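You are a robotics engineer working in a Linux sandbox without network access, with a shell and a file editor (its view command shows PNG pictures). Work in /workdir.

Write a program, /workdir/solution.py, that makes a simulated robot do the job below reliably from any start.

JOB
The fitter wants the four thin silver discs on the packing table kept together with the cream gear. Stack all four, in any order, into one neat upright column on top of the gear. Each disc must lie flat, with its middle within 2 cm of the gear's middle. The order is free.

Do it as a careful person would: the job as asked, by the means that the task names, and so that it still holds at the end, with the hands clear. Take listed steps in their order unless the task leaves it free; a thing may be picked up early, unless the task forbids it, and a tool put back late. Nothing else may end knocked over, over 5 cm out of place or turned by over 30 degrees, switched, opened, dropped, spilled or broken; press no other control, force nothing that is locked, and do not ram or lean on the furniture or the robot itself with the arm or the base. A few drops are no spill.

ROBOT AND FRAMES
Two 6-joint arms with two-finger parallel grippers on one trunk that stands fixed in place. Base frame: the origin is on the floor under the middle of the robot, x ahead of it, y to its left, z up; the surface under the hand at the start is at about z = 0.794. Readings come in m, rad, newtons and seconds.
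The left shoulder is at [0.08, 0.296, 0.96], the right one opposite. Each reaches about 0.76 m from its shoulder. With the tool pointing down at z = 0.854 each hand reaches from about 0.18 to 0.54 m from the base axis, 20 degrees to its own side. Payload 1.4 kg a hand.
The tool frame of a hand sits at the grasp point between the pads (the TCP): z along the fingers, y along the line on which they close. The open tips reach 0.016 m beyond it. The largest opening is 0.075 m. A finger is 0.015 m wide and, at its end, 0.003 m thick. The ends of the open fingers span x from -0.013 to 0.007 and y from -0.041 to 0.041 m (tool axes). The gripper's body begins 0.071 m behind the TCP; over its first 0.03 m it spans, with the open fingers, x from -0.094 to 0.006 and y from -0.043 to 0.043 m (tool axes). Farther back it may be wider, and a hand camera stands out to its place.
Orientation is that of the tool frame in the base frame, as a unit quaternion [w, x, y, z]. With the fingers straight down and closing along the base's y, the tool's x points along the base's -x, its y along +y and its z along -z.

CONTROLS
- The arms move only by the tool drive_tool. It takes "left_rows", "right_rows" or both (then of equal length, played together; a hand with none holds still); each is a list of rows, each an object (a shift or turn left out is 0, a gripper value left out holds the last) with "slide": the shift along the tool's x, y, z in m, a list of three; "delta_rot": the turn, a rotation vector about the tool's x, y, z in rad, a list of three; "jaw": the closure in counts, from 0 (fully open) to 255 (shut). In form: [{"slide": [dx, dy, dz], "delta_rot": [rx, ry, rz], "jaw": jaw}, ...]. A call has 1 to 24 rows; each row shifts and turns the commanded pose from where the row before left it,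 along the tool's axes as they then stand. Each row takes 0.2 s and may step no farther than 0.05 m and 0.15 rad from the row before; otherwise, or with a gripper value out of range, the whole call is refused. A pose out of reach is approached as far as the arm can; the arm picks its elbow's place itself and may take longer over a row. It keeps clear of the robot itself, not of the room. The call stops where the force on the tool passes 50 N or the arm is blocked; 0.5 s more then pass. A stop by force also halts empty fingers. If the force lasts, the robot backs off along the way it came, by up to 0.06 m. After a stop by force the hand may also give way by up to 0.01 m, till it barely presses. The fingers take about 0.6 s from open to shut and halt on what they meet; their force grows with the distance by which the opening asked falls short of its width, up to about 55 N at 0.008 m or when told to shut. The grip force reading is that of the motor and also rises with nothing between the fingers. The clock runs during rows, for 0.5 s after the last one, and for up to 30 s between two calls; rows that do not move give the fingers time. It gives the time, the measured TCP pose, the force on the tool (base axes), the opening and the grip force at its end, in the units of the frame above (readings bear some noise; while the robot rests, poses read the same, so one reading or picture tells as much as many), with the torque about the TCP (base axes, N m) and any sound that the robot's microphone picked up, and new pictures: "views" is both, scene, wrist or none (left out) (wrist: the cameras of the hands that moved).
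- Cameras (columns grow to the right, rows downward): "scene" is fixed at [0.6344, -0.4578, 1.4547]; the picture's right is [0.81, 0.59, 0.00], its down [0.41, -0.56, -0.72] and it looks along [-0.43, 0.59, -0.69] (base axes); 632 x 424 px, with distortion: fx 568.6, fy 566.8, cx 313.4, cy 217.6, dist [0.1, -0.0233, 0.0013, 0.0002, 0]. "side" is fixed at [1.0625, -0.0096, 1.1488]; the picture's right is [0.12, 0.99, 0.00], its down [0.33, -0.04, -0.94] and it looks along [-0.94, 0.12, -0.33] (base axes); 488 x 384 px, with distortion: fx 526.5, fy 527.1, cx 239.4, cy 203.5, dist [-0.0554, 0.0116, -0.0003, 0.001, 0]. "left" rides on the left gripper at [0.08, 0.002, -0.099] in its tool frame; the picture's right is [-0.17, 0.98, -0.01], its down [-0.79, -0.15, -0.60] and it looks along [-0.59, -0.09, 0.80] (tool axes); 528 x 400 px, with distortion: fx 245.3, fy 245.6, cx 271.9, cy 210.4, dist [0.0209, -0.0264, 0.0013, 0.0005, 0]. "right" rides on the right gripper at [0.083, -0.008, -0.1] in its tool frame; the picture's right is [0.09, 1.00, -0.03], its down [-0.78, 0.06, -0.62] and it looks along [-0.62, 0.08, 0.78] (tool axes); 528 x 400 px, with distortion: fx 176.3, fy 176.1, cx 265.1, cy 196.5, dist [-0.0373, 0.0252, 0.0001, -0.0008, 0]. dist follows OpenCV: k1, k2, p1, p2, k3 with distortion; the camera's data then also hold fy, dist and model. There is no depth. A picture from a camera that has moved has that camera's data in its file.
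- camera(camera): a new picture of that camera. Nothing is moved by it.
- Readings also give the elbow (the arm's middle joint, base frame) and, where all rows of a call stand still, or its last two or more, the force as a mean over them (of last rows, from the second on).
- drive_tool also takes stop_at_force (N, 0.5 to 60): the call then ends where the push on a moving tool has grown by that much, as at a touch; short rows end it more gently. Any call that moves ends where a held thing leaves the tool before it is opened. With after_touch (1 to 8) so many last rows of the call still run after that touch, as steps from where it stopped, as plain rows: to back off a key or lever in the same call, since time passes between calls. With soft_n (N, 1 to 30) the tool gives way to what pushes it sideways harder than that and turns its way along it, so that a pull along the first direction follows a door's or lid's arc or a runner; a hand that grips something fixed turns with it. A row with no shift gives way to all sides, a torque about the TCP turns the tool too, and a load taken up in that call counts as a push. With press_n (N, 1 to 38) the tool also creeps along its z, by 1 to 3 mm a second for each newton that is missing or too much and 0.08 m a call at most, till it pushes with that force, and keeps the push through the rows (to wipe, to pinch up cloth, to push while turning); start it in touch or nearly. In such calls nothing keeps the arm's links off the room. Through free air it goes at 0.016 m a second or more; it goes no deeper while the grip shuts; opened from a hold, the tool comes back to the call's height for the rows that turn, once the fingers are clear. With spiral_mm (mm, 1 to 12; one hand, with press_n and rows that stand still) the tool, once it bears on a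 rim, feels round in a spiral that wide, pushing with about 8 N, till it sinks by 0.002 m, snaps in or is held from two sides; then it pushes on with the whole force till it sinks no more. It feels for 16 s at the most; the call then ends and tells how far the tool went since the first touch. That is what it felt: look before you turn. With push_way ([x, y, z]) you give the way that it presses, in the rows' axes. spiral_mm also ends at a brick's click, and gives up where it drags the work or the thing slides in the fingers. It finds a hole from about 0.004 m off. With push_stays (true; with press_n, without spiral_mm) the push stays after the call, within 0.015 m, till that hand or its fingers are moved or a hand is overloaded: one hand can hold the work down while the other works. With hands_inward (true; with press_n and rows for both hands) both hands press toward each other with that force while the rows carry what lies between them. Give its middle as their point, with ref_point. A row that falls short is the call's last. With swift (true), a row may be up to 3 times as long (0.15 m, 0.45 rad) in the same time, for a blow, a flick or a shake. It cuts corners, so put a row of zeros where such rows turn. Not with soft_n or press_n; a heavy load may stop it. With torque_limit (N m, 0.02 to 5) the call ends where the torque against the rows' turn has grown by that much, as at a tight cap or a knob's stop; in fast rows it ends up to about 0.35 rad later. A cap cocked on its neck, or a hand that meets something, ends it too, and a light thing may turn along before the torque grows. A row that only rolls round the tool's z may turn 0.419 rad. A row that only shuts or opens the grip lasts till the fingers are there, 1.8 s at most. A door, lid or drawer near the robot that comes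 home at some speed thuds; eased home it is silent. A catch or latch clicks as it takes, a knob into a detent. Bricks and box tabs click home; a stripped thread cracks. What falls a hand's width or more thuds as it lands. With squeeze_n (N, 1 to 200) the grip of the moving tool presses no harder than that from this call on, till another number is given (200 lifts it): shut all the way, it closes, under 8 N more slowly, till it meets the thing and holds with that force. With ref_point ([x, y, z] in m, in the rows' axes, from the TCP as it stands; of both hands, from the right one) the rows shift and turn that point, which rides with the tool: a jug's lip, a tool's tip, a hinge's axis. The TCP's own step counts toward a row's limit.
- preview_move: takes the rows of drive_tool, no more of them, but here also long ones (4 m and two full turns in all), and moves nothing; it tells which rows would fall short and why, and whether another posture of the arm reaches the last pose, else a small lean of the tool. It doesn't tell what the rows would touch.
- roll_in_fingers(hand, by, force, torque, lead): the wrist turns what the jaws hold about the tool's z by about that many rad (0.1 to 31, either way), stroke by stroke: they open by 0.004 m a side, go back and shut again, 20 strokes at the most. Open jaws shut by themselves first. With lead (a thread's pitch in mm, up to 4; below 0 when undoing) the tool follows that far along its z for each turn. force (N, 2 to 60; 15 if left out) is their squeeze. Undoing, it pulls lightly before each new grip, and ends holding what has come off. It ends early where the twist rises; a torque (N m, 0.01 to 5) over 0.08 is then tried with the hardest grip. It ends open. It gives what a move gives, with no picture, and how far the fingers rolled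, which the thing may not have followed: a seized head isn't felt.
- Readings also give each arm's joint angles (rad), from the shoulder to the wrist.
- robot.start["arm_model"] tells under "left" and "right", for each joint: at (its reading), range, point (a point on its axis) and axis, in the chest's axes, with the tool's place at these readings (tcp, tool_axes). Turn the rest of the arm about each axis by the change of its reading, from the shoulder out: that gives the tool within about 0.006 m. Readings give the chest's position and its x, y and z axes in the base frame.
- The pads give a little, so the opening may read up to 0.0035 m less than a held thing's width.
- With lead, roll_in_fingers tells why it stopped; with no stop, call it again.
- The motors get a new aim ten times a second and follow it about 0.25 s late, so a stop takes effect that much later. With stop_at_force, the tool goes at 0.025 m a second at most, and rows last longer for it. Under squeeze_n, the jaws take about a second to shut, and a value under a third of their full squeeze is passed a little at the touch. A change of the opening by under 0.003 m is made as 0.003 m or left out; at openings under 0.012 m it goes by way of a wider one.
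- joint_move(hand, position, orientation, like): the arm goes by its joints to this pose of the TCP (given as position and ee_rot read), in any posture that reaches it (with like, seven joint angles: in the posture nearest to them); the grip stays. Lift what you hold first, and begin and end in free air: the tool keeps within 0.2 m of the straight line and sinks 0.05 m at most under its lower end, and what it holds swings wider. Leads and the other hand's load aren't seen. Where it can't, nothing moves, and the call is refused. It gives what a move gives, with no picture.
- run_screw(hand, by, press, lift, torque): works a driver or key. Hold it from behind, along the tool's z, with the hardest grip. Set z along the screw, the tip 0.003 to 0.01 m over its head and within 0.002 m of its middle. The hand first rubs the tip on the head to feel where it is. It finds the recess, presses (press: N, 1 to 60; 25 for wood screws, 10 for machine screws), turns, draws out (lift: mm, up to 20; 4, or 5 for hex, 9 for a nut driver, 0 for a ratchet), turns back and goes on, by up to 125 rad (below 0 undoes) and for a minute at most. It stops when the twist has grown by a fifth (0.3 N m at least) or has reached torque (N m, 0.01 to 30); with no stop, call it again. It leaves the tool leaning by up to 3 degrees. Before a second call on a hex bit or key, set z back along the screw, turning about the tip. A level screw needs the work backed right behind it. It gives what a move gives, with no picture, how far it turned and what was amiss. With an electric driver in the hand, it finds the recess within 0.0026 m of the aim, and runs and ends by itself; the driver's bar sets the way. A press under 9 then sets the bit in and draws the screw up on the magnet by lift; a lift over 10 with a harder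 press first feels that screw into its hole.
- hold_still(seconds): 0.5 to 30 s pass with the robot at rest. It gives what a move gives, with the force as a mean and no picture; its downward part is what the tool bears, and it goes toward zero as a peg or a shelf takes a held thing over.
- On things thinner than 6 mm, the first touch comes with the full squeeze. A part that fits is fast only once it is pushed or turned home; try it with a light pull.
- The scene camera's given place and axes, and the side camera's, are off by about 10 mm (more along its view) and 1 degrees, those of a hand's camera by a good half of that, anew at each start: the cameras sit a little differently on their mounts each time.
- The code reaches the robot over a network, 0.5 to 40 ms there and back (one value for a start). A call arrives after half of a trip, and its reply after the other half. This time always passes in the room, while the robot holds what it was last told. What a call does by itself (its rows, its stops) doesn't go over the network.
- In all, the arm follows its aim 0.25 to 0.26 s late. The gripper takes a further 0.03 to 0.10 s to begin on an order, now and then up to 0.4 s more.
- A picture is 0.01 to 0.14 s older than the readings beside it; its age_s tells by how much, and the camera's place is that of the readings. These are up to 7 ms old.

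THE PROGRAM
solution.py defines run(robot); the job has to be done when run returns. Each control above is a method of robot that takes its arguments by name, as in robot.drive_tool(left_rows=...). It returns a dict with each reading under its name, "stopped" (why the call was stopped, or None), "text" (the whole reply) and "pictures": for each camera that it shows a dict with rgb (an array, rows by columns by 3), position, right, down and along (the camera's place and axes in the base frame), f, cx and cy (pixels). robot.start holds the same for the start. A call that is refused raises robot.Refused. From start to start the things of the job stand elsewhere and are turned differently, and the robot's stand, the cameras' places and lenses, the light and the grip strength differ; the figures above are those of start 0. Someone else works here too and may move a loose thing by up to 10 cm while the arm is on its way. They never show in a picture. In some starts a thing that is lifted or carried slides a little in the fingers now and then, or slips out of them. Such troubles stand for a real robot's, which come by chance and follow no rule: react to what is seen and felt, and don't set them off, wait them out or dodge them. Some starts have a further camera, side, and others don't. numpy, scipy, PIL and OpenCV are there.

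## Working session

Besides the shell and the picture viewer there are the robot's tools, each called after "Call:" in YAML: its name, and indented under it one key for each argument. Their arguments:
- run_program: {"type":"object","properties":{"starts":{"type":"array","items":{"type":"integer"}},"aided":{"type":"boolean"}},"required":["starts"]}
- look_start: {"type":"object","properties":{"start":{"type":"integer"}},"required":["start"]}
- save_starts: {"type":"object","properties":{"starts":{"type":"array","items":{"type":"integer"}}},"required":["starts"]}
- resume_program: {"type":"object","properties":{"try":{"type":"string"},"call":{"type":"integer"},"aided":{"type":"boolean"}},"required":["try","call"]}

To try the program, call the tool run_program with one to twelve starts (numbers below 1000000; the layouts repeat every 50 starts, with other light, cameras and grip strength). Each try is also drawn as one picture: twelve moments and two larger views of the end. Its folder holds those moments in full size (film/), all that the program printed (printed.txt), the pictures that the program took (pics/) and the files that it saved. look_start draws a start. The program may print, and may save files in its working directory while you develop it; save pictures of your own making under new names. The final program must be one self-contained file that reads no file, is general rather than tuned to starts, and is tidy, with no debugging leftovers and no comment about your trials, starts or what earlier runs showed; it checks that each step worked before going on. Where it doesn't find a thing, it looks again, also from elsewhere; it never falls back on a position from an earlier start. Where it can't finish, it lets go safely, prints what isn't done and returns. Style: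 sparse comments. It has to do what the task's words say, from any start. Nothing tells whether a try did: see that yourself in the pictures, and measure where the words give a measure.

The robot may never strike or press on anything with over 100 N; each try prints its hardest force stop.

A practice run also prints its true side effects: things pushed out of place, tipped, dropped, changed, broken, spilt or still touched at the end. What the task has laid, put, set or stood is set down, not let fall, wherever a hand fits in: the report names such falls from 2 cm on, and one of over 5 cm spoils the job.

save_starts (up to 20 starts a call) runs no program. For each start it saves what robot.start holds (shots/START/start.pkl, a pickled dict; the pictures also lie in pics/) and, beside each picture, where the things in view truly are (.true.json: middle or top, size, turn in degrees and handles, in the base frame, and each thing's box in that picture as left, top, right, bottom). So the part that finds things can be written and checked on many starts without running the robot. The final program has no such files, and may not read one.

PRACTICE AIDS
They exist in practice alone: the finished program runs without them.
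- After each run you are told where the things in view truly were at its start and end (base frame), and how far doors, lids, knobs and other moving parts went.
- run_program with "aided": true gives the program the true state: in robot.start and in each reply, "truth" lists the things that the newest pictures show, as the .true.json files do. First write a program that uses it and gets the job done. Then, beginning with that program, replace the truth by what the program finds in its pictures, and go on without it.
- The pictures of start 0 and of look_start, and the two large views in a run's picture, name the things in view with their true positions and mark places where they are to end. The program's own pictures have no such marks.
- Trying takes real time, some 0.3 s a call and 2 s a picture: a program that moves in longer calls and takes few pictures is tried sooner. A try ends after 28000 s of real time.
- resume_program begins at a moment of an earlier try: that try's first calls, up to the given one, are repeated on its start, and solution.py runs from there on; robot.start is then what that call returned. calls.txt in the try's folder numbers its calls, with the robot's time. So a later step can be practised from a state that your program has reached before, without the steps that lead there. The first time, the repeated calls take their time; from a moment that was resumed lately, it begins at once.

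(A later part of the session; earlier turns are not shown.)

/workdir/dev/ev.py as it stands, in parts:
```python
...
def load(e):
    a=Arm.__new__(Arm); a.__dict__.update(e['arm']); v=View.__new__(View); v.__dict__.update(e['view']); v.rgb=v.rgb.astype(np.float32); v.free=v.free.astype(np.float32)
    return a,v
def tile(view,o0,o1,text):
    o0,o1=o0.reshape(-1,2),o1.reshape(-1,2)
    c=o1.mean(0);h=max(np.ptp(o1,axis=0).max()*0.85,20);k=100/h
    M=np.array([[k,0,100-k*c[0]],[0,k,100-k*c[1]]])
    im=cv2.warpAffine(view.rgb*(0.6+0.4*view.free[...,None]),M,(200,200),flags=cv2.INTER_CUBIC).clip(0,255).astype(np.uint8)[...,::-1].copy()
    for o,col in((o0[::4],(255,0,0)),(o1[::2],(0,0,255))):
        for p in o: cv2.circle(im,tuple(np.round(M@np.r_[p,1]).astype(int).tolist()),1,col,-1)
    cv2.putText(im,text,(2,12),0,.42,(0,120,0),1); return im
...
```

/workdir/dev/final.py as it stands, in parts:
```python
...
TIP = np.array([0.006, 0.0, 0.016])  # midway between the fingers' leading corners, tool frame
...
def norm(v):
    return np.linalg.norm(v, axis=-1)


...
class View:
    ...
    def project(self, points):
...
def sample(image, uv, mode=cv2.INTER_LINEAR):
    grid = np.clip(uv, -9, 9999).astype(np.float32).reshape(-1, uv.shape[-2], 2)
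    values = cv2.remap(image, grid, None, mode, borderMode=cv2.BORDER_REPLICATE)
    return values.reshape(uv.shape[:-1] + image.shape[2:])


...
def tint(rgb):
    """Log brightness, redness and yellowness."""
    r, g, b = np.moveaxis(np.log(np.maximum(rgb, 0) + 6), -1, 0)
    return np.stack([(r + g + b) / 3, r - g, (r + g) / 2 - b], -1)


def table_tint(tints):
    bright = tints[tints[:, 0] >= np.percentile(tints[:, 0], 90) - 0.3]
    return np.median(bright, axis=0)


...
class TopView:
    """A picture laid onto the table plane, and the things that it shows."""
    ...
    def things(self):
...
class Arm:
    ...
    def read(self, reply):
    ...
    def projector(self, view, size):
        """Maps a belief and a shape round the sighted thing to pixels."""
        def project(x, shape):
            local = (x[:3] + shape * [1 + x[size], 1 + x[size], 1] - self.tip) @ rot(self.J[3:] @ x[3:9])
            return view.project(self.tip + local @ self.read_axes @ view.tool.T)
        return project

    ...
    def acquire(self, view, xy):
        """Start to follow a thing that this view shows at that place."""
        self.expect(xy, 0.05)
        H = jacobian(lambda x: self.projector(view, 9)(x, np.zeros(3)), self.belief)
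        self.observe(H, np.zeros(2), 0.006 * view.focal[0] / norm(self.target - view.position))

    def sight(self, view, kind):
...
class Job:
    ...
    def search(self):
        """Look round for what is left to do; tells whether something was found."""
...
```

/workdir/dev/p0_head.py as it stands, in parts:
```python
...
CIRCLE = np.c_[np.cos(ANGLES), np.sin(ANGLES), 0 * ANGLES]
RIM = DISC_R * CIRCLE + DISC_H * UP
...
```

View /workdir/dev/v.png

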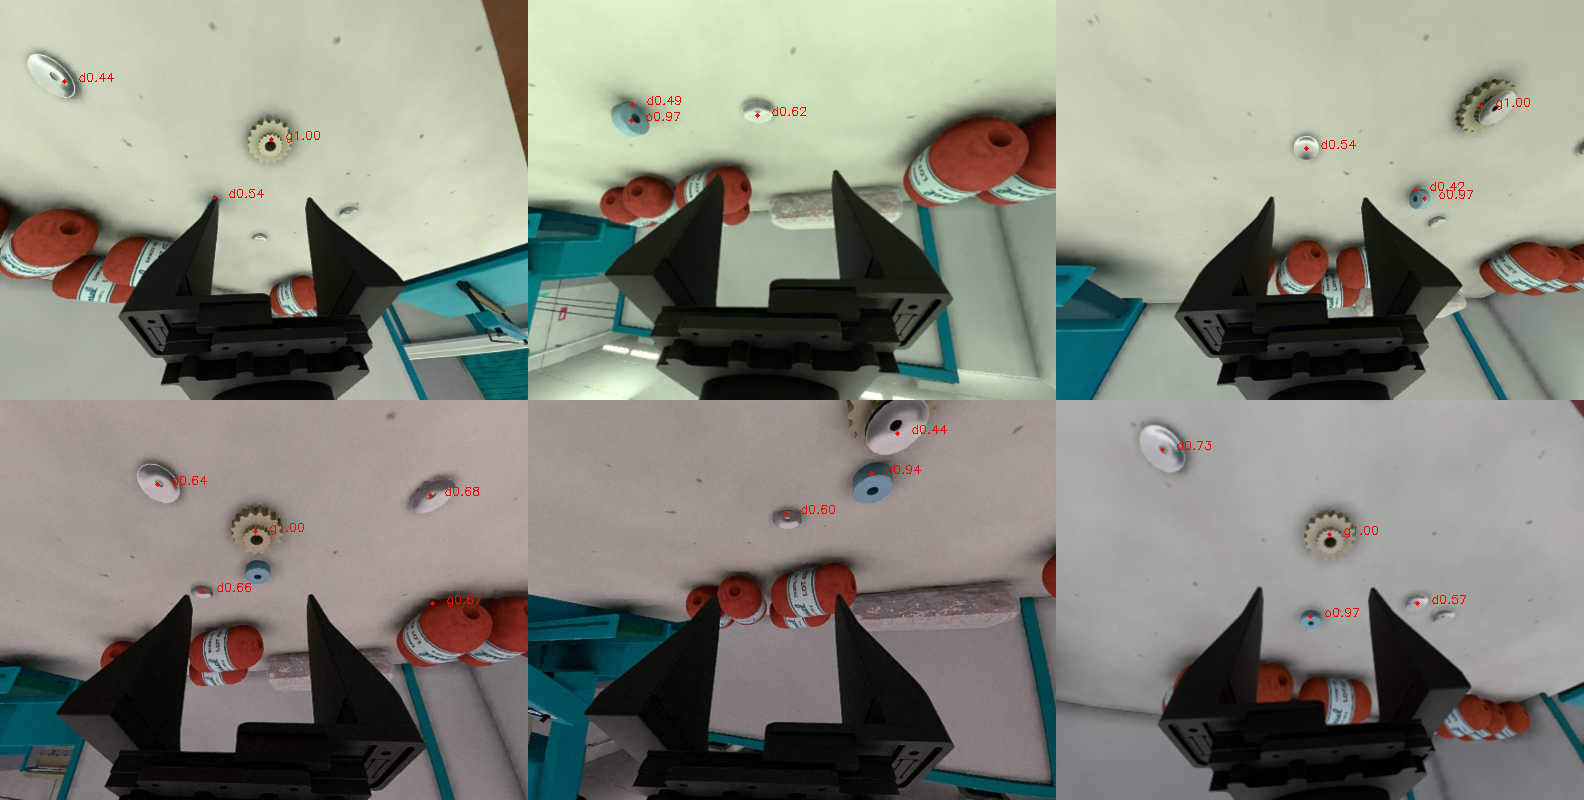

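```bash
cd /workdir/dev; cat > ev5.py <<'E'
import sys; sys.argv=['','gear']
from ev import *
def do(f):
    R=[]
    for e in pickle.load(open(f,'rb')):
        if e['xy'] is None: continue
        a,v=load(e); top=TopView(v,e['xy'],(.25,.25),a.table)
        for t in top.things():
            if t.kind=='other':
                eye=v.position; xy=t.xy+(t.xy-eye[:2])*0.013/(eye[2]-a.table-0.013)
                uv=(xy+0.012*np.vstack([CIRCLE,CIRCLE/2])[:,:2]-top.xy[0,0])/top.CELL
                T=top.tint[tuple(np.clip(uv.round().astype(int),0,333).T)]
                o=v.project(np.r_[t.xy,a.table+.008]+RIM)
                R.append(('ring',e['run'][9:],e['call'],np.median(T,0),np.percentile(T[:,1]+T[:,2],[25,50,75]),tile(v,o,o,'o %s %d'%(e['run'][9:],e['call']))))
        if e['args'][0]=='disc':
            a.acquire(v,e['xy'])
            if a.sight(v,'disc'):
                pr=a.projector(v,9); ref=table_tint(tint(sample(v.rgb,pr(a.belief,np.vstack([r*CIRCLE for r in(.035,.045)])))))
                T=tint(sample(v.rgb,pr(a.belief,np.vstack([RIM*[r,r,1] for r in(.4,.6,.8)]))))-ref; o=pr(a.belief,RIM)
                R.append(('disc',e['run'][9:],e['call'],np.median(T,0),np.percentile(T[:,1]+T[:,2],[25,50,75]),tile(v,o,o,'d %s %d'%(e['run'][9:],e['call']))))
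    return R
if __name__=='__main__':
    from multiprocessing import Pool
    R=sum(Pool(2).map(do,sorted(glob.glob('sets/*.pkl'))),[]); np.set_printoptions(precision=2,suppress=True)
    A=sorted([r for r in R if r[0]=='ring'],key=lambda r:-r[4][2])[:8]; B=sorted([r for r in R if r[0]=='disc'],key=lambda r:r[4][0])[:8]
    for r in A+B: print(r[:5])
    print(np.percentile([r[4][2] for r in R if r[0]=='disc'],[0,5,50]),np.percentile([r[4][1] for r in R if r[0]=='ring'],[50,95,100]))
    cv2.imwrite('v.png',np.vstack([np.hstack([r[5] for r in X]) for X in(A,B)]))
E
OMP_NUM_THREADS=1 python ev5.py
```

```text
('ring', '8', 82, array([-0.12, -0.18, -0.21], dtype=float32), array([-0.4 , -0.39, -0.38]))
('ring', '8', 18, array([-0.11, -0.19, -0.21], dtype=float32), array([-0.41, -0.4 , -0.39]))
('ring', '8', 3, array([-0.13, -0.19, -0.21], dtype=float32), array([-0.43, -0.4 , -0.39]))
('ring', '8', 18, array([-0.13, -0.19, -0.21], dtype=float32), array([-0.42, -0.4 , -0.39]))
('ring', '8', 23, array([-0.15, -0.19, -0.21], dtype=float32), array([-0.42, -0.4 , -0.39]))
('ring', '8', 167, array([-0.17, -0.2 , -0.21], dtype=float32), array([-0.44, -0.41, -0.39]))
('ring', '2', 276, array([-0.22, -0.21, -0.24], dtype=float32), array([-0.46, -0.45, -0.39]))
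('ring', '3', 3, array([-0.23, -0.23, -0.24], dtype=float32), array([-0.49, -0.47, -0.4 ]))
('disc', '8', 12, array([-0.49, -0.03, -0.06], dtype=float32), array([-0.11, -0.09, -0.06]))
('disc', '8', 5, array([-0.36, -0.03, -0.04], dtype=float32), array([-0.1 , -0.06,  0.  ]))
('disc', '6', 102, array([-0.13, -0.02, -0.06], dtype=float32), array([-0.1 , -0.08, -0.06]))
('disc', '1', 212, array([-0.4 , -0.02, -0.05], dtype=float32), array([-0.09, -0.07, -0.04]))
('disc', '1', 115, array([-0.39, -0.03, -0.05], dtype=float32), array([-0.09, -0.08, -0.05]))
('disc', '1', 5, array([-0.39, -0.03, -0.05], dtype=float32), array([-0.09, -0.08, -0.05]))
('disc', '6', 6, array([ 0.03, -0.02, -0.06], dtype=float32), array([-0.09, -0.08, -0.07]))
('disc', '15', 89, array([ 0.07, -0.01, -0.04], dtype=float32), array([-0.09, -0.05, -0.05]))
[-0.07 -0.07 -0.05] [-0.48 -0.4  -0.39]
```

View /workdir/dev/v.png

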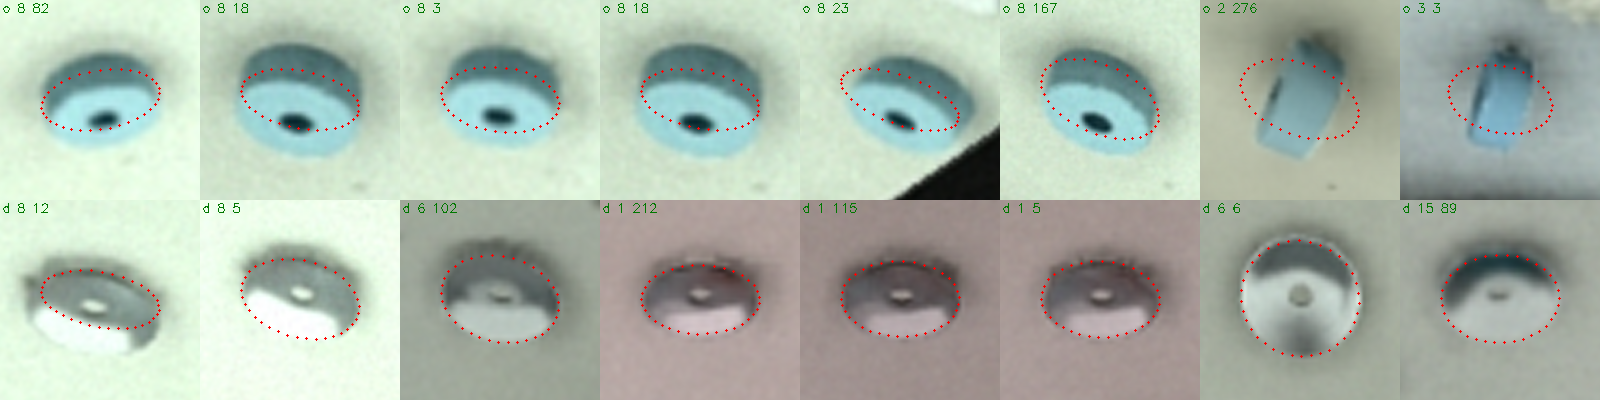

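```bash
cd /workdir/dev; cat > dr.py <<'E'
import sys,re,pickle,numpy as np
from final import *
np.set_printoptions(precision=1,suppress=True,linewidth=250)
for d in sys.argv[1:]:
    L=open(d+'/dev.txt').read().split('\n'); calls=None
    for i,l in enumerate(L):
        if re.search(r'\]\s+drag ',l):
            side=l.split()[-4] if False else ('left' if ' left ' in l else 'right')
            low=[x for x in L[i+1:i+6] if 'lowered' in x]
            if not low: continue
            n=int(low[0][1:5].split()[0])
            calls=calls or pickle.load(open(d+'/log.pkl','rb'))[1]
            def st(k):
                r=calls[k-1][2]; w,x,y,z=r[side+'_ee_rot']; R=Rotation.from_quat([x,y,z,w]).as_matrix(); tip=np.array(r[side+'_position'])+R@TIP
                t=min([t for t in r['truth'] if 'disc' in t['name']],key=lambda t:norm(t['centre']-tip)); return tip,np.array(t['centre']),r[side+'_ft_force'],R
            t0,d0,f0,R=st(n); print(d[-8:],side,n,'reach %.3f lean %.0f'%(norm(d0[:2]-[.06,.3 if side=='left' else -.3]),np.degrees(np.arccos(-R[2,2]))),'f',f0,end=' ')
            for k in range(n+1,n+9):
                t1,d1,f1,_=st(k)
                if t1[2]-t0[2]>0.03: print('final disc %.0f'%(1e3*norm(d1-d0)),end=''); break
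                print('| tip %.0f dz %.1f disc %.0f fz %.0f'%(1e3*norm((t1-t0)[:2]),1e3*(t1-t0)[2],1e3*norm(d1-d0),f1[2]),end=' ')
            print()
E
python dr.py ../runs/010_* ../runs/009*
```

```text
0_start1 left 26 reach 0.704 lean 45 f [-4.8, 3.9, 5.1] | tip 120 dz -7.7 disc 196 fz -0 final disc 196
0_start1 left 135 reach 0.700 lean 42 f [4.8, -1.7, 2.1] | tip 117 dz -8.4 disc 167 fz -0 final disc 167
0_start1 left 205 reach 0.697 lean 41 f [-6.1, 2.8, 3.7] | tip 111 dz -8.2 disc 167 fz -0 final disc 168
0_start1 left 232 reach 0.689 lean 37 f [0.7, -0.4, 2.5] | tip 99 dz -4.2 disc 100 fz 0 final disc 111
0_start2 left 25 reach 0.730 lean 43 f [-0.7, 0.3, 4.5] | tip 112 dz 0.5 disc 264 fz -0 | tip 139 dz 29.5 disc 264 fz -2 final disc 264
0_start2 left 135 reach 0.731 lean 52 f [-2.9, 1.5, 1.6] | tip 127 dz -7.6 disc 21 fz -2 final disc 21
0_start2 left 203 reach 0.717 lean 47 f [-6.5, 3.2, 3.2] | tip 120 dz -4.7 disc 9 fz -2 final disc 9
0_start2 left 231 reach 0.714 lean 46 f [3.3, -2.0, 3.0] | tip 120 dz -6.7 disc 32 fz -1 final disc 32
0_start2 right 269 reach 0.690 lean 52 f [-4.3, -2.6, 4.1] | tip 116 dz -1.0 disc 108 fz 1 final disc 116
_start22 right 29 reach 0.721 lean 46 f [-6.3, 0.6, 2.8] | tip 123 dz -5.5 disc 115 fz 1 final disc 129
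0_start5 right 27 reach 0.596 lean 25 f [2.7, -3.8, 2.6] | tip 40 dz -0.5 disc 39 fz 3 final disc 66
0_start8 right 188 reach 0.703 lean 46 f [-1.6, 0.2, 2.1] | tip 119 dz -1.1 disc 117 fz -0 final disc 130
```

```bash
cd /workdir/dev; sed -n 22,30p ../runs/010_start1/calls.txt | cut -c1-220; python - <<'E'
import pickle,numpy as np
from final import *
np.set_printoptions(precision=3,suppress=True,linewidth=250)
start,calls=pickle.load(open('../runs/010_start1/log.pkl','rb'))
print(start['arm_model']['left']['range'])
for k in list(range(16,29))+list(range(222,235)):
    r=calls[k-1][2]; w,x,y,z=r['left_ee_rot']; R=Rotation.from_quat([x,y,z,w]).as_matrix(); tip=np.array(r['left_position'])+R@TIP
    t=max([t for t in r['truth'] if 'disc' in t['name']],key=lambda t:norm(np.array(t['centre'][:2])-[.06,.3]))
    print(k,(1e3*(tip-R[:,0]*.006)).round(1),t['centre'],t['tilt'],np.array(r['left_joint angles']),r['left_ft_force'],'xz %.3f'%R[2,0])
E
```

```text
22 34.0 s drive_tool
23 34.7 s drive_tool
24 35.5 s drive_tool
25 36.2 s drive_tool
26 36.9 s drive_tool
27 39.8 s drive_tool
28 41.8 s drive_tool
29 42.9 s drive_tool
30 44.8 s drive_tool
[[-2.58309, 3.01942], [-1.53589, 2.05949], [0.0, 0.0], [0.03491, 3.05433], [-1.53589, 1.53589], [0.03491, 3.10669], [-2.05949, 2.05949]]
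16 [691.3   3.4 797.3] [0.696, -0.003, 0.794] 0 [ 0.51   1.309  0.     0.675  0.41   1.602 -1.534] [-10.1, 5.7, 3.9] xz -0.001
17 [693.2   2.7 795.7] [0.696, -0.003, 0.794] 0 [ 0.508  1.325  0.     0.651  0.415  1.595 -1.538] [-10.4, 5.1, 1.4] xz -0.005
18 [693.9   2.2 794.8] [0.696, -0.003, 0.794] 0 [ 0.508  1.332  0.     0.641  0.417  1.597 -1.536] [-11.3, 7.2, 2.1] xz -0.007
19 [693.7   1.9 793.2] [0.696, -0.003, 0.794] 0 [ 0.51   1.332  0.     0.649  0.408  1.597 -1.536] [0.2, -1.1, 1.8] xz -0.006
20 [693.4   2.2 790. ] [0.696, -0.003, 0.794] 0 [ 0.51   1.332  0.     0.66   0.396  1.597 -1.538] [-7.8, 4.0, 1.0] xz -0.003
21 [693.2   1.8 789.7] [0.696, -0.003, 0.794] 0 [ 0.51   1.332  0.     0.66   0.394  1.597 -1.538] [-1.3, 0.7, 2.0] xz -0.002
22 [695.    1.7 790.3] [0.696, -0.003, 0.794] 0 [ 0.51   1.339  0.     0.648  0.396  1.597 -1.531] [1.7, -0.9, 0.5] xz -0.008
23 [695.3   1.6 790. ] [0.696, -0.003, 0.794] 0 [ 0.51   1.34   0.     0.648  0.393  1.597 -1.531] [-3.5, 1.3, 2.6] xz -0.009
24 [696.3   1.  790. ] [0.696, -0.003, 0.794] 0 [ 0.51   1.344  0.     0.646  0.384  1.597 -1.531] [-7.4, 3.4, 3.0] xz -0.008
25 [697.2   0.4 789.6] [0.696, -0.003, 0.794] 0 [ 0.51   1.346  0.     0.649  0.372  1.597 -1.531] [-0.7, 0.6, 3.0] xz -0.008
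26 [698.3  -0.8 789.2] [0.696, -0.003, 0.794] 0 [ 0.51   1.349  0.     0.649  0.361  1.599 -1.531] [-4.8, 3.9, 5.1] xz -0.008
27 [590.4  52.2 781.4] [0.687, 0.001, 0.794] 0 [ 0.525  0.853  0.     1.74  -0.276  1.609 -1.525] [7.6, -4.0, -0.4] xz -0.007
28 [569.2  63.7 826.4] [0.687, 0.001, 0.794] 0 [ 0.525  0.686  0.     1.733  0.009  1.609 -1.518] [0.8, 0.3, -2.1] xz -0.005
222 [673.2  17.5 817.1] [0.675, 0.005, 0.794] 0 [ 0.443  1.215  0.     0.698  0.621  1.384 -1.789] [-3.5, 2.7, 1.9] xz -0.027
223 [674.4  16.5 802.5] [0.675, 0.005, 0.794] 0 [ 0.447  1.26   0.     0.661  0.621  1.391 -1.782] [7.0, -3.4, -0.1] xz -0.027
224 [675.7  16.7 796.1] [0.675, 0.005, 0.794] 0 [ 0.445  1.285  0.     0.634  0.63   1.391 -1.782] [-15.2, 7.5, 0.8] xz -0.028
225 [675.9  16.2 795.7] [0.675, 0.005, 0.794] 0 [ 0.447  1.288  0.     0.63   0.63   1.393 -1.787] [-5.5, 3.6, 1.1] xz -0.024
226 [676.5  14.5 792.4] [0.675, 0.005, 0.794] 0 [ 0.449  1.302  0.     0.614  0.632  1.391 -1.787] [3.2, -0.8, 0.1] xz -0.024
227 [678.8  13.6 791.7] [0.677, 0.003, 0.794] 0 [ 0.447  1.302  0.     0.625  0.607  1.388 -1.789] [1.4, -0.5, 0.6] xz -0.022
228 [678.7  13.8 791.9] [0.677, 0.003, 0.794] 0 [ 0.447  1.304  0.     0.62   0.613  1.388 -1.787] [3.2, -1.5, 1.4] xz -0.024
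229 [679.6  13.4 792.1] [0.678, 0.003, 0.794] 0 [ 0.447  1.306  0.     0.62   0.609  1.388 -1.787] [5.3, -2.7, 2.5] xz -0.023
230 [679.6  13.4 791.6] [0.678, 0.003, 0.794] 0 [ 0.447  1.307  0.     0.62   0.607  1.388 -1.787] [-1.5, 0.5, 3.0] xz -0.023
231 [681.8  11.9 791.6] [0.68, 0.002, 0.794] 0 [ 0.447  1.311  0.     0.614  0.597  1.389 -1.787] [0.7, 0.8, 1.7] xz -0.019
232 [682.1  11.7 791.2] [0.681, 0.001, 0.794] 0 [ 0.447  1.312  0.     0.618  0.59   1.389 -1.787] [0.7, -0.4, 2.5] xz -0.019
233 [592.2  53.8 786.9] [0.592, 0.046, 0.794] 0 [ 0.449  0.834  0.     1.621  0.019  1.386 -1.792] [6.8, -2.7, 0.1] xz -0.006
234 [568.3  65.4 824.9] [0.582, 0.051, 0.794] 0 [ 0.447  0.707  0.     1.595  0.283  1.386 -1.789] [0.8, 0.9, -2.1] xz -0.039
```

```bash
cd /workdir/dev; cat > xbase.py <<'E'
import numpy as np
from scipy.spatial.transform import Rotation
np.set_printoptions(precision=1,suppress=True,linewidth=200)
UP=np.array([0,0,1.])
class X:
    def __init__(s,robot,side):
        s.r=robot;s.side=side;s.d0=None;s.see(robot.start);s.R0=s.R.copy();s.t0=s.tip.copy()
        s.back=np.r_[np.array([.06,.3 if side=='left' else -.3])-s.tip[:2],0];s.back/=np.linalg.norm(s.back);s.B=np.array([s.back,np.cross(UP,s.back),UP])
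    def see(s,r):
        w,x,y,z=r[s.side+'_ee_rot'];s.R=Rotation.from_quat([x,y,z,w]).as_matrix();s.tip=np.array(r[s.side+'_position'])+s.R@[0,0,.016];s.rep=r
        if 'truth' in r:
            t=min([t for t in r['truth'] if 'disc' in t['name']],key=lambda t:np.linalg.norm(t['centre']-(s.tip if s.d0 is None else s.d)));s.d=np.array(t['centre']);s.tilt=t['tilt']
            if s.d0 is None:s.d0=s.d
    def go(s,steps,jaw=None,**k):
        r=s.r.drive_tool(**{s.side+'_rows':[dict(slide=((np.array(v)*1e-3@s.B)@s.R0).tolist(),**({} if jaw is None else dict(jaw=jaw))) for v in steps]},**k);s.see(r)
        print(np.sum(steps,0),'tip',1e3*s.B@(s.tip-s.t0),'disc',1e3*s.B@(s.d-s.d0),s.tilt,'f',s.B@r[s.side+'_ft_force'],r['stopped'] or '')
E
cat xbase.py - > ../solution.py <<'E'
def run(robot):
    x=X(robot,'left'); x.go([[0,0,0]],views='both')
    for i in range(14): x.go([[5,0,0]])
E
```

```text
(no output)
```

Call:
resume_program:
  try: "010_start1"
  call: 26
  aided: true

```text
start 1: the program ran to its end; ended at 48 s after 15 calls; force stops 0; side effects: none; picture: runs/011_start1/film.png
truly, at the start (base frame, m): tension disc middle [0.441, 0.231, 0.794], turned 128.0 degrees; nylon change gear middle [0.595, 0.136, 0.802], turned 32.0 degrees; tension disc middle [0.51, 0.059, 0.794], turned -30.0 degrees; tension disc middle [0.611, 0.329, 0.794], turned 106.0 degrees; tension disc middle [0.696, -0.003, 0.794], turned 67.0 degrees
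truly, at the end (base frame, m): tension disc middle [0.441, 0.231, 0.794], turned 128.0 degrees; nylon change gear middle [0.595, 0.136, 0.802], turned 32.0 degrees; tension disc middle [0.51, 0.059, 0.794], turned -30.0 degrees; tension disc middle [0.611, 0.329, 0.794], turned 106.0 degrees; tension disc middle [0.689, 0.0, 0.794], turned 66.0 degrees; wax ring middle [0.669, 0.112, 0.8], turned 84.0 degrees; rust yarn ball middle [0.873, -0.037, 0.84]; rust yarn ball middle [0.88, -0.225, 0.84]; rust yarn ball middle [1.024, -0.134, 0.84]
[0 0 0] tip [-0.7 -0.3  0.5] disc [0. 0. 0.] 0 f [5.8 0.8 3. ] 
[5 0 0] tip [-2.6  0.3 -1.4] disc [0. 0. 0.] 0 f [-15.   2.  -1.] 
[5 0 0] tip [ 2.1  0.3 -1.6] disc [ 2.2 -0.1  0. ] 0 f [-9.8  1.3  0.7] 
[5 0 0] tip [ 7.  -0.1 -1.5] disc [ 2.2 -0.1  0. ] 0 f [-8.7  0.4 -0.1] 
[5 0 0] tip [12.3 -0.3 -1.8] disc [ 2.2 -0.1  0. ] 0 f [-8.9  0.3  0.1] 
[5 0 0] tip [20.  -0.8 -6.6] disc [ 9.8  0.2 11. ] 50 f [-6.5  1.2  0.2] 
[5 0 0] tip [23.5 -1.8 -6.1] disc [ 8.  -0.6  7. ] 30 f [-12.5   1.1  -0.3] 
[5 0 0] tip [27.9 -1.3 -6.6] disc [7.6 0.3 0. ] 0 f [-10.    0.7  -0.9] 
[5 0 0] tip [33.4 -1.5 -6.6] disc [7.6 0.3 0. ] 0 f [-7.9  0.9 -0.7] 
[5 0 0] tip [38.2 -1.3 -6.7] disc [7.6 0.3 0. ] 0 f [-8.3  0.6 -0.4] 
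[5 0 0] tip [43.6 -1.5 -6.6] disc [7.6 0.3 0. ] 0 f [-9.5  0.4 -0.5] 
[5 0 0] tip [48.5 -2.2 -6.5] disc [7.6 0.3 0. ] 0 f [-10.7  -0.1  -1.5] 
[5 0 0] tip [53.6 -2.1 -6.8] disc [7.6 0.3 0. ] 0 f [-7.5  1.1  0.5] 
[5 0 0] tip [58.3 -1.8 -6.7] disc [7.6 0.3 0. ] 0 f [-7.3  0.2 -0.5] 
[5 0 0] tip [63.7 -2.1 -6.6] disc [7.6 0.3 0. ] 0 f [-10.5   0.6  -1.9]
```

```bash
cd /workdir/dev; cat xbase.py - > ../solution.py <<'E'
def run(robot):
    x=X(robot,'left')
    x.go([[4,0,-10]]); x.go([[4,0,-10]]); x.go([[4,0,-10]])
    for i in range(7): x.go([[5,0,0]])
E
python - <<'E'
import cv2,glob,numpy as np
fs=sorted(glob.glob('/workdir/runs/011_start1/pics/*.png'));print(fs[-5:])
ims=[cv2.resize(cv2.imread(f),(800,560)) for f in fs[-3:]]
cv2.imwrite('/workdir/dev/v.png',np.hstack(ims[:2]))
E
```

```text
['/workdir/runs/011_start1/pics/034_left.png', '/workdir/runs/011_start1/pics/034_scene.png']
```

Call:
resume_program:
  try: "010_start1"
  call: 26
  aided: true

```text
start 1: the program ran to its end; ended at 44 s after 10 calls; force stops 0; side effects: spare disc is still touched; picture: runs/012_start1/film.png
truly, at the start (base frame, m): tension disc middle [0.441, 0.231, 0.794], turned 128.0 degrees; nylon change gear middle [0.595, 0.136, 0.802], turned 32.0 degrees; tension disc middle [0.51, 0.059, 0.794], turned -30.0 degrees; tension disc middle [0.611, 0.329, 0.794], turned 106.0 degrees; tension disc middle [0.696, -0.003, 0.794], turned 67.0 degrees
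truly, at the end (base frame, m): tension disc middle [0.441, 0.231, 0.794], turned 128.0 degrees; nylon change gear middle [0.595, 0.136, 0.802], turned 32.0 degrees; tension disc middle [0.51, 0.059, 0.794], turned -30.0 degrees; tension disc middle [0.611, 0.329, 0.794], turned 106.0 degrees; tension disc middle [0.671, 0.013, 0.794], turned 67.0 degrees; wax ring middle [0.669, 0.112, 0.8], turned 84.0 degrees; rust yarn ball middle [0.873, -0.037, 0.84]; rust yarn ball middle [0.88, -0.225, 0.84]; rust yarn ball middle [1.024, -0.134, 0.84]; rust yarn ball middle [0.905, -0.358, 0.84]
[  4   0 -10] tip [-6.6  0.2 -1.4] disc [0. 0. 0.] 0 f [-11.7   2.3   1.2] 
[  4   0 -10] tip [-7.3  0.1 -2.4] disc [-0.9 -0.4  0. ] 0 f [-13.2   1.4   0.8] 
[  4   0 -10] tip [-8.1  0.2 -3.2] disc [-0.9 -0.4  0. ] 0 f [-8.9  1.6  2.5] 
[5 0 0] tip [-5.6  0.  -3.2] disc [ 1.3 -0.5  0. ] 0 f [-9.5  1.3  2.7] 
[5 0 0] tip [-0.5  0.1 -3.4] disc [ 6.2 -1.5  0. ] 0 f [-7.7  0.4  3.3] 
[5 0 0] tip [ 4.1 -0.3 -3.2] disc [10.7 -1.6  0. ] 0 f [-7.6  0.3  1.5] 
[5 0 0] tip [ 8.8 -0.4 -3.5] disc [15.2 -1.7  0. ] 0 f [-6.2  0.4  2.1] 
[5 0 0] tip [13.7 -0.6 -3.5] disc [20.1 -2.7  0. ] 0 f [-6.1  0.5  2.2] 
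[5 0 0] tip [18.6 -0.5 -3.7] disc [24.5 -2.8  0. ] 0 f [-5.9  0.4  2.6] 
[5 0 0] tip [23.1 -0.8 -3.6] disc [29.4 -3.8  0. ] 0 f [-6.   0.1  3.4]
```

View /workdir/dev/v.png

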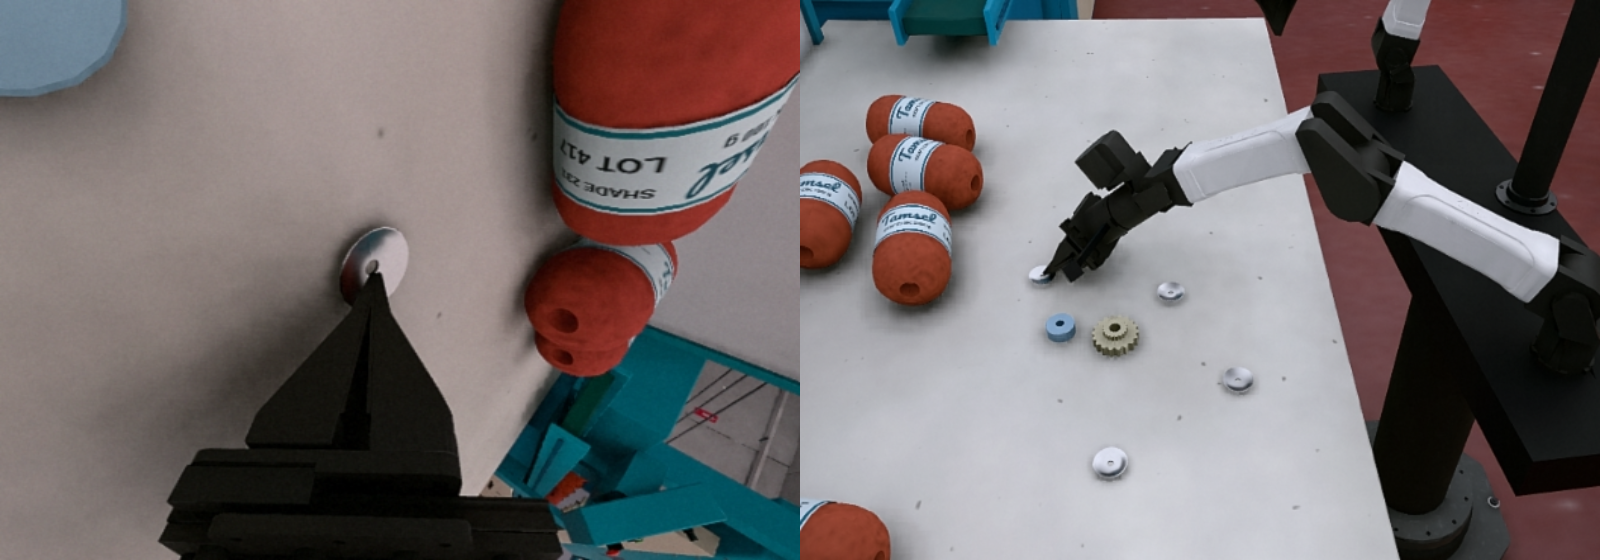

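```bash
cd /workdir/dev; cat xbase.py - > ../solution.py <<'E'
def run(robot):
    x=X(robot,'left')
    x.go([[5,0,-8]]*4)
    x.go([[8,0,0]]*4)
    x.go([[8,0,0]]*4)
    x.go([[8,0,0]]*4,views='wrist')
    x.go([[-4,0,10]]*4)
    x.go([[0,0,10]]*2)
    x.go([[0,0,10]]*4)
E
```

```text
(no output)
```

Call:
resume_program:
  try: "010_start1"
  call: 26
  aided: true

```text
start 1: the program ran to its end; ended at 46 s after 7 calls; force stops 0; side effects: none; picture: runs/013_start1/film.png
truly, at the start (base frame, m): tension disc middle [0.441, 0.231, 0.794], turned 128.0 degrees; nylon change gear middle [0.595, 0.136, 0.802], turned 32.0 degrees; tension disc middle [0.51, 0.059, 0.794], turned -30.0 degrees; tension disc middle [0.611, 0.329, 0.794], turned 106.0 degrees; tension disc middle [0.696, -0.003, 0.794], turned 67.0 degrees
truly, at the end (base frame, m): tension disc middle [0.441, 0.231, 0.794], turned 128.0 degrees; nylon change gear middle [0.595, 0.136, 0.802], turned 32.0 degrees; tension disc middle [0.51, 0.059, 0.794], turned -30.0 degrees; tension disc middle [0.611, 0.329, 0.794], turned 106.0 degrees; tension disc middle [0.604, 0.049, 0.794], turned 66.0 degrees; wax ring middle [0.669, 0.112, 0.8], turned 84.0 degrees; rust yarn ball middle [0.873, -0.037, 0.84]; rust yarn ball middle [0.88, -0.225, 0.84]
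[ 20   0 -32] tip [-2.7  0.6 -3.4] disc [ 1.3 -0.5  0. ] 0 f [-8.8  2.   2.9] 
[32  0  0] tip [28.1 -0.7 -3.5] disc [31.7 -3.9  0. ] 0 f [-10.1   0.5   0.7] 
[32  0  0] tip [58.4 -1.9 -4.2] disc [62.  -7.3  0. ] 0 f [-5.9  0.8  2.2] 
[32  0  0] tip [90.4 -2.1 -4.5] disc [94.2 -7.6  0. ] 0 f [-5.7  0.3  2.8] 
[-16   0  40] tip [98.4 -3.  -2.7] disc [101.8  -7.3   0. ] 0 f [-0.7 -0.8 -1.2] 
[ 0  0 20] tip [109.6  -4.2  -1.4] disc [105.4  -7.8   0. ] 0 f [ 3.6 -0.1 -0.9] 
[ 0  0 40] tip [109.7  -3.8  35.2] disc [105.4  -7.8   0. ] 0 f [-0.8 -0.6 -2.7]
```

Call:
resume_program:
  try: "010_start2"
  call: 25
  aided: true

```text
start 2: the program ran to its end; ended at 46 s after 7 calls; force stops 0; side effects: none; picture: runs/014_start2/film.png
truly, at the start (base frame, m): tension disc middle [0.522, 0.163, 0.8], turned 86.0 degrees; nylon change gear middle [0.467, -0.074, 0.809], turned -58.0 degrees; tension disc middle [0.352, -0.308, 0.8], turned -106.0 degrees; tension disc middle [0.697, 0.042, 0.8], turned 159.0 degrees; tension disc middle [0.524, -0.32, 0.8], turned 166.0 degrees; wax ring middle [0.627, -0.102, 0.817], turned -97.0 degrees
truly, at the end (base frame, m): tension disc middle [0.522, 0.163, 0.8], turned 86.0 degrees; nylon change gear middle [0.467, -0.074, 0.809], turned -58.0 degrees; tension disc middle [0.352, -0.308, 0.8], turned -106.0 degrees; tension disc middle [0.72, -0.011, 0.8], turned 160.0 degrees; tension disc middle [0.524, -0.32, 0.8], turned 166.0 degrees; wax ring middle [0.627, -0.102, 0.817], turned -97.0 degrees; rust yarn ball middle [0.841, -0.156, 0.847]; rust yarn ball middle [0.895, 0.294, 0.847]
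[ 20   0 -32] tip [ 0.9  0.7 -0.9] disc [0. 0. 0.] 0 f [-0.3 -0.4  9.7] 
[32  0  0] tip [18.4  1.1  1.1] disc [0. 0. 0.] 0 f [-9.4 -0.9  0.7] 
[32  0  0] tip [49.9  0.8  1. ] disc [0. 0. 0.] 0 f [-10.7  -0.4   0.1] 
[32  0  0] tip [80.5  0.5  0.3] disc [0. 0. 0.] 0 f [-8.4  0.3  2. ] 
[-16   0  40] tip [90.3 -0.   1.1] disc [0. 0. 0.] 0 f [-0.5 -0.9 -2.9] 
[ 0  0 20] tip [103.3  -0.6   0.8] disc [0. 0. 0.] 0 f [-0.8 -0.9 -2.3] 
[ 0  0 40] tip [105.    0.4  37.7] disc [0. 0. 0.] 0 f [-0.7  0.  -2.5]
```

Call:
resume_program:
  try: "010_start2"
  call: 135
  aided: true

```text
start 2: the program ran to its end; ended at 177 s after 7 calls; force stops 0; side effects: none; picture: runs/015_start2/film.png
truly, at the start (base frame, m): tension disc middle [0.522, 0.163, 0.8], turned 86.0 degrees; nylon change gear middle [0.467, -0.074, 0.809], turned -58.0 degrees; tension disc middle [0.352, -0.308, 0.8], turned -106.0 degrees; tension disc middle [0.697, 0.042, 0.8], turned 159.0 degrees; tension disc middle [0.524, -0.32, 0.8], turned 166.0 degrees; wax ring middle [0.627, -0.102, 0.817], turned -97.0 degrees
truly, at the end (base frame, m): tension disc middle [0.522, 0.163, 0.8], turned 86.0 degrees; nylon change gear middle [0.467, -0.074, 0.809], turned -58.0 degrees; tension disc middle [0.463, -0.075, 0.822], turned -75.0 degrees; tension disc middle [0.632, 0.029, 0.8], turned 158.0 degrees; tension disc middle [0.465, -0.077, 0.827], turned -161.0 degrees; wax ring middle [0.627, -0.102, 0.817], turned -97.0 degrees; rust yarn ball middle [0.841, -0.156, 0.847]; rust yarn ball middle [0.895, 0.294, 0.847]; rust yarn ball middle [0.845, -0.345, 0.847]
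[ 20   0 -32] tip [ 5.2  0.7 -2.9] disc [ 1.3 -0.5  0. ] 0 f [-9.4 -0.2  2.5] 
[32  0  0] tip [36.7 -0.4 -2.9] disc [31.3 -0.5  0. ] 0 f [-10.3  -0.6   0.3] 
[32  0  0] tip [68.1  1.1 -3.2] disc [61.7  0.8  0. ] 0 f [-9.3 -0.3  0.6] 
[32  0  0] tip [99.4  0.5 -3.7] disc [92.6  1.3  0. ] 0 f [-7.3  0.6  1.9] 
[-16   0  40] tip [102.1  -0.   -2.7] disc [96.2  0.8  0. ] 0 f [ 0.8 -0.6 -1.2] 
[ 0  0 20] tip [110.6  -0.3  -2.2] disc [98.   1.6  0. ] 0 f [-1.5 -0.7 -2.8] 
[ 0  0 40] tip [107.2  -0.1  38.5] disc [98.   1.6  0. ] 0 f [-3.2  0.1 -3.1]
```

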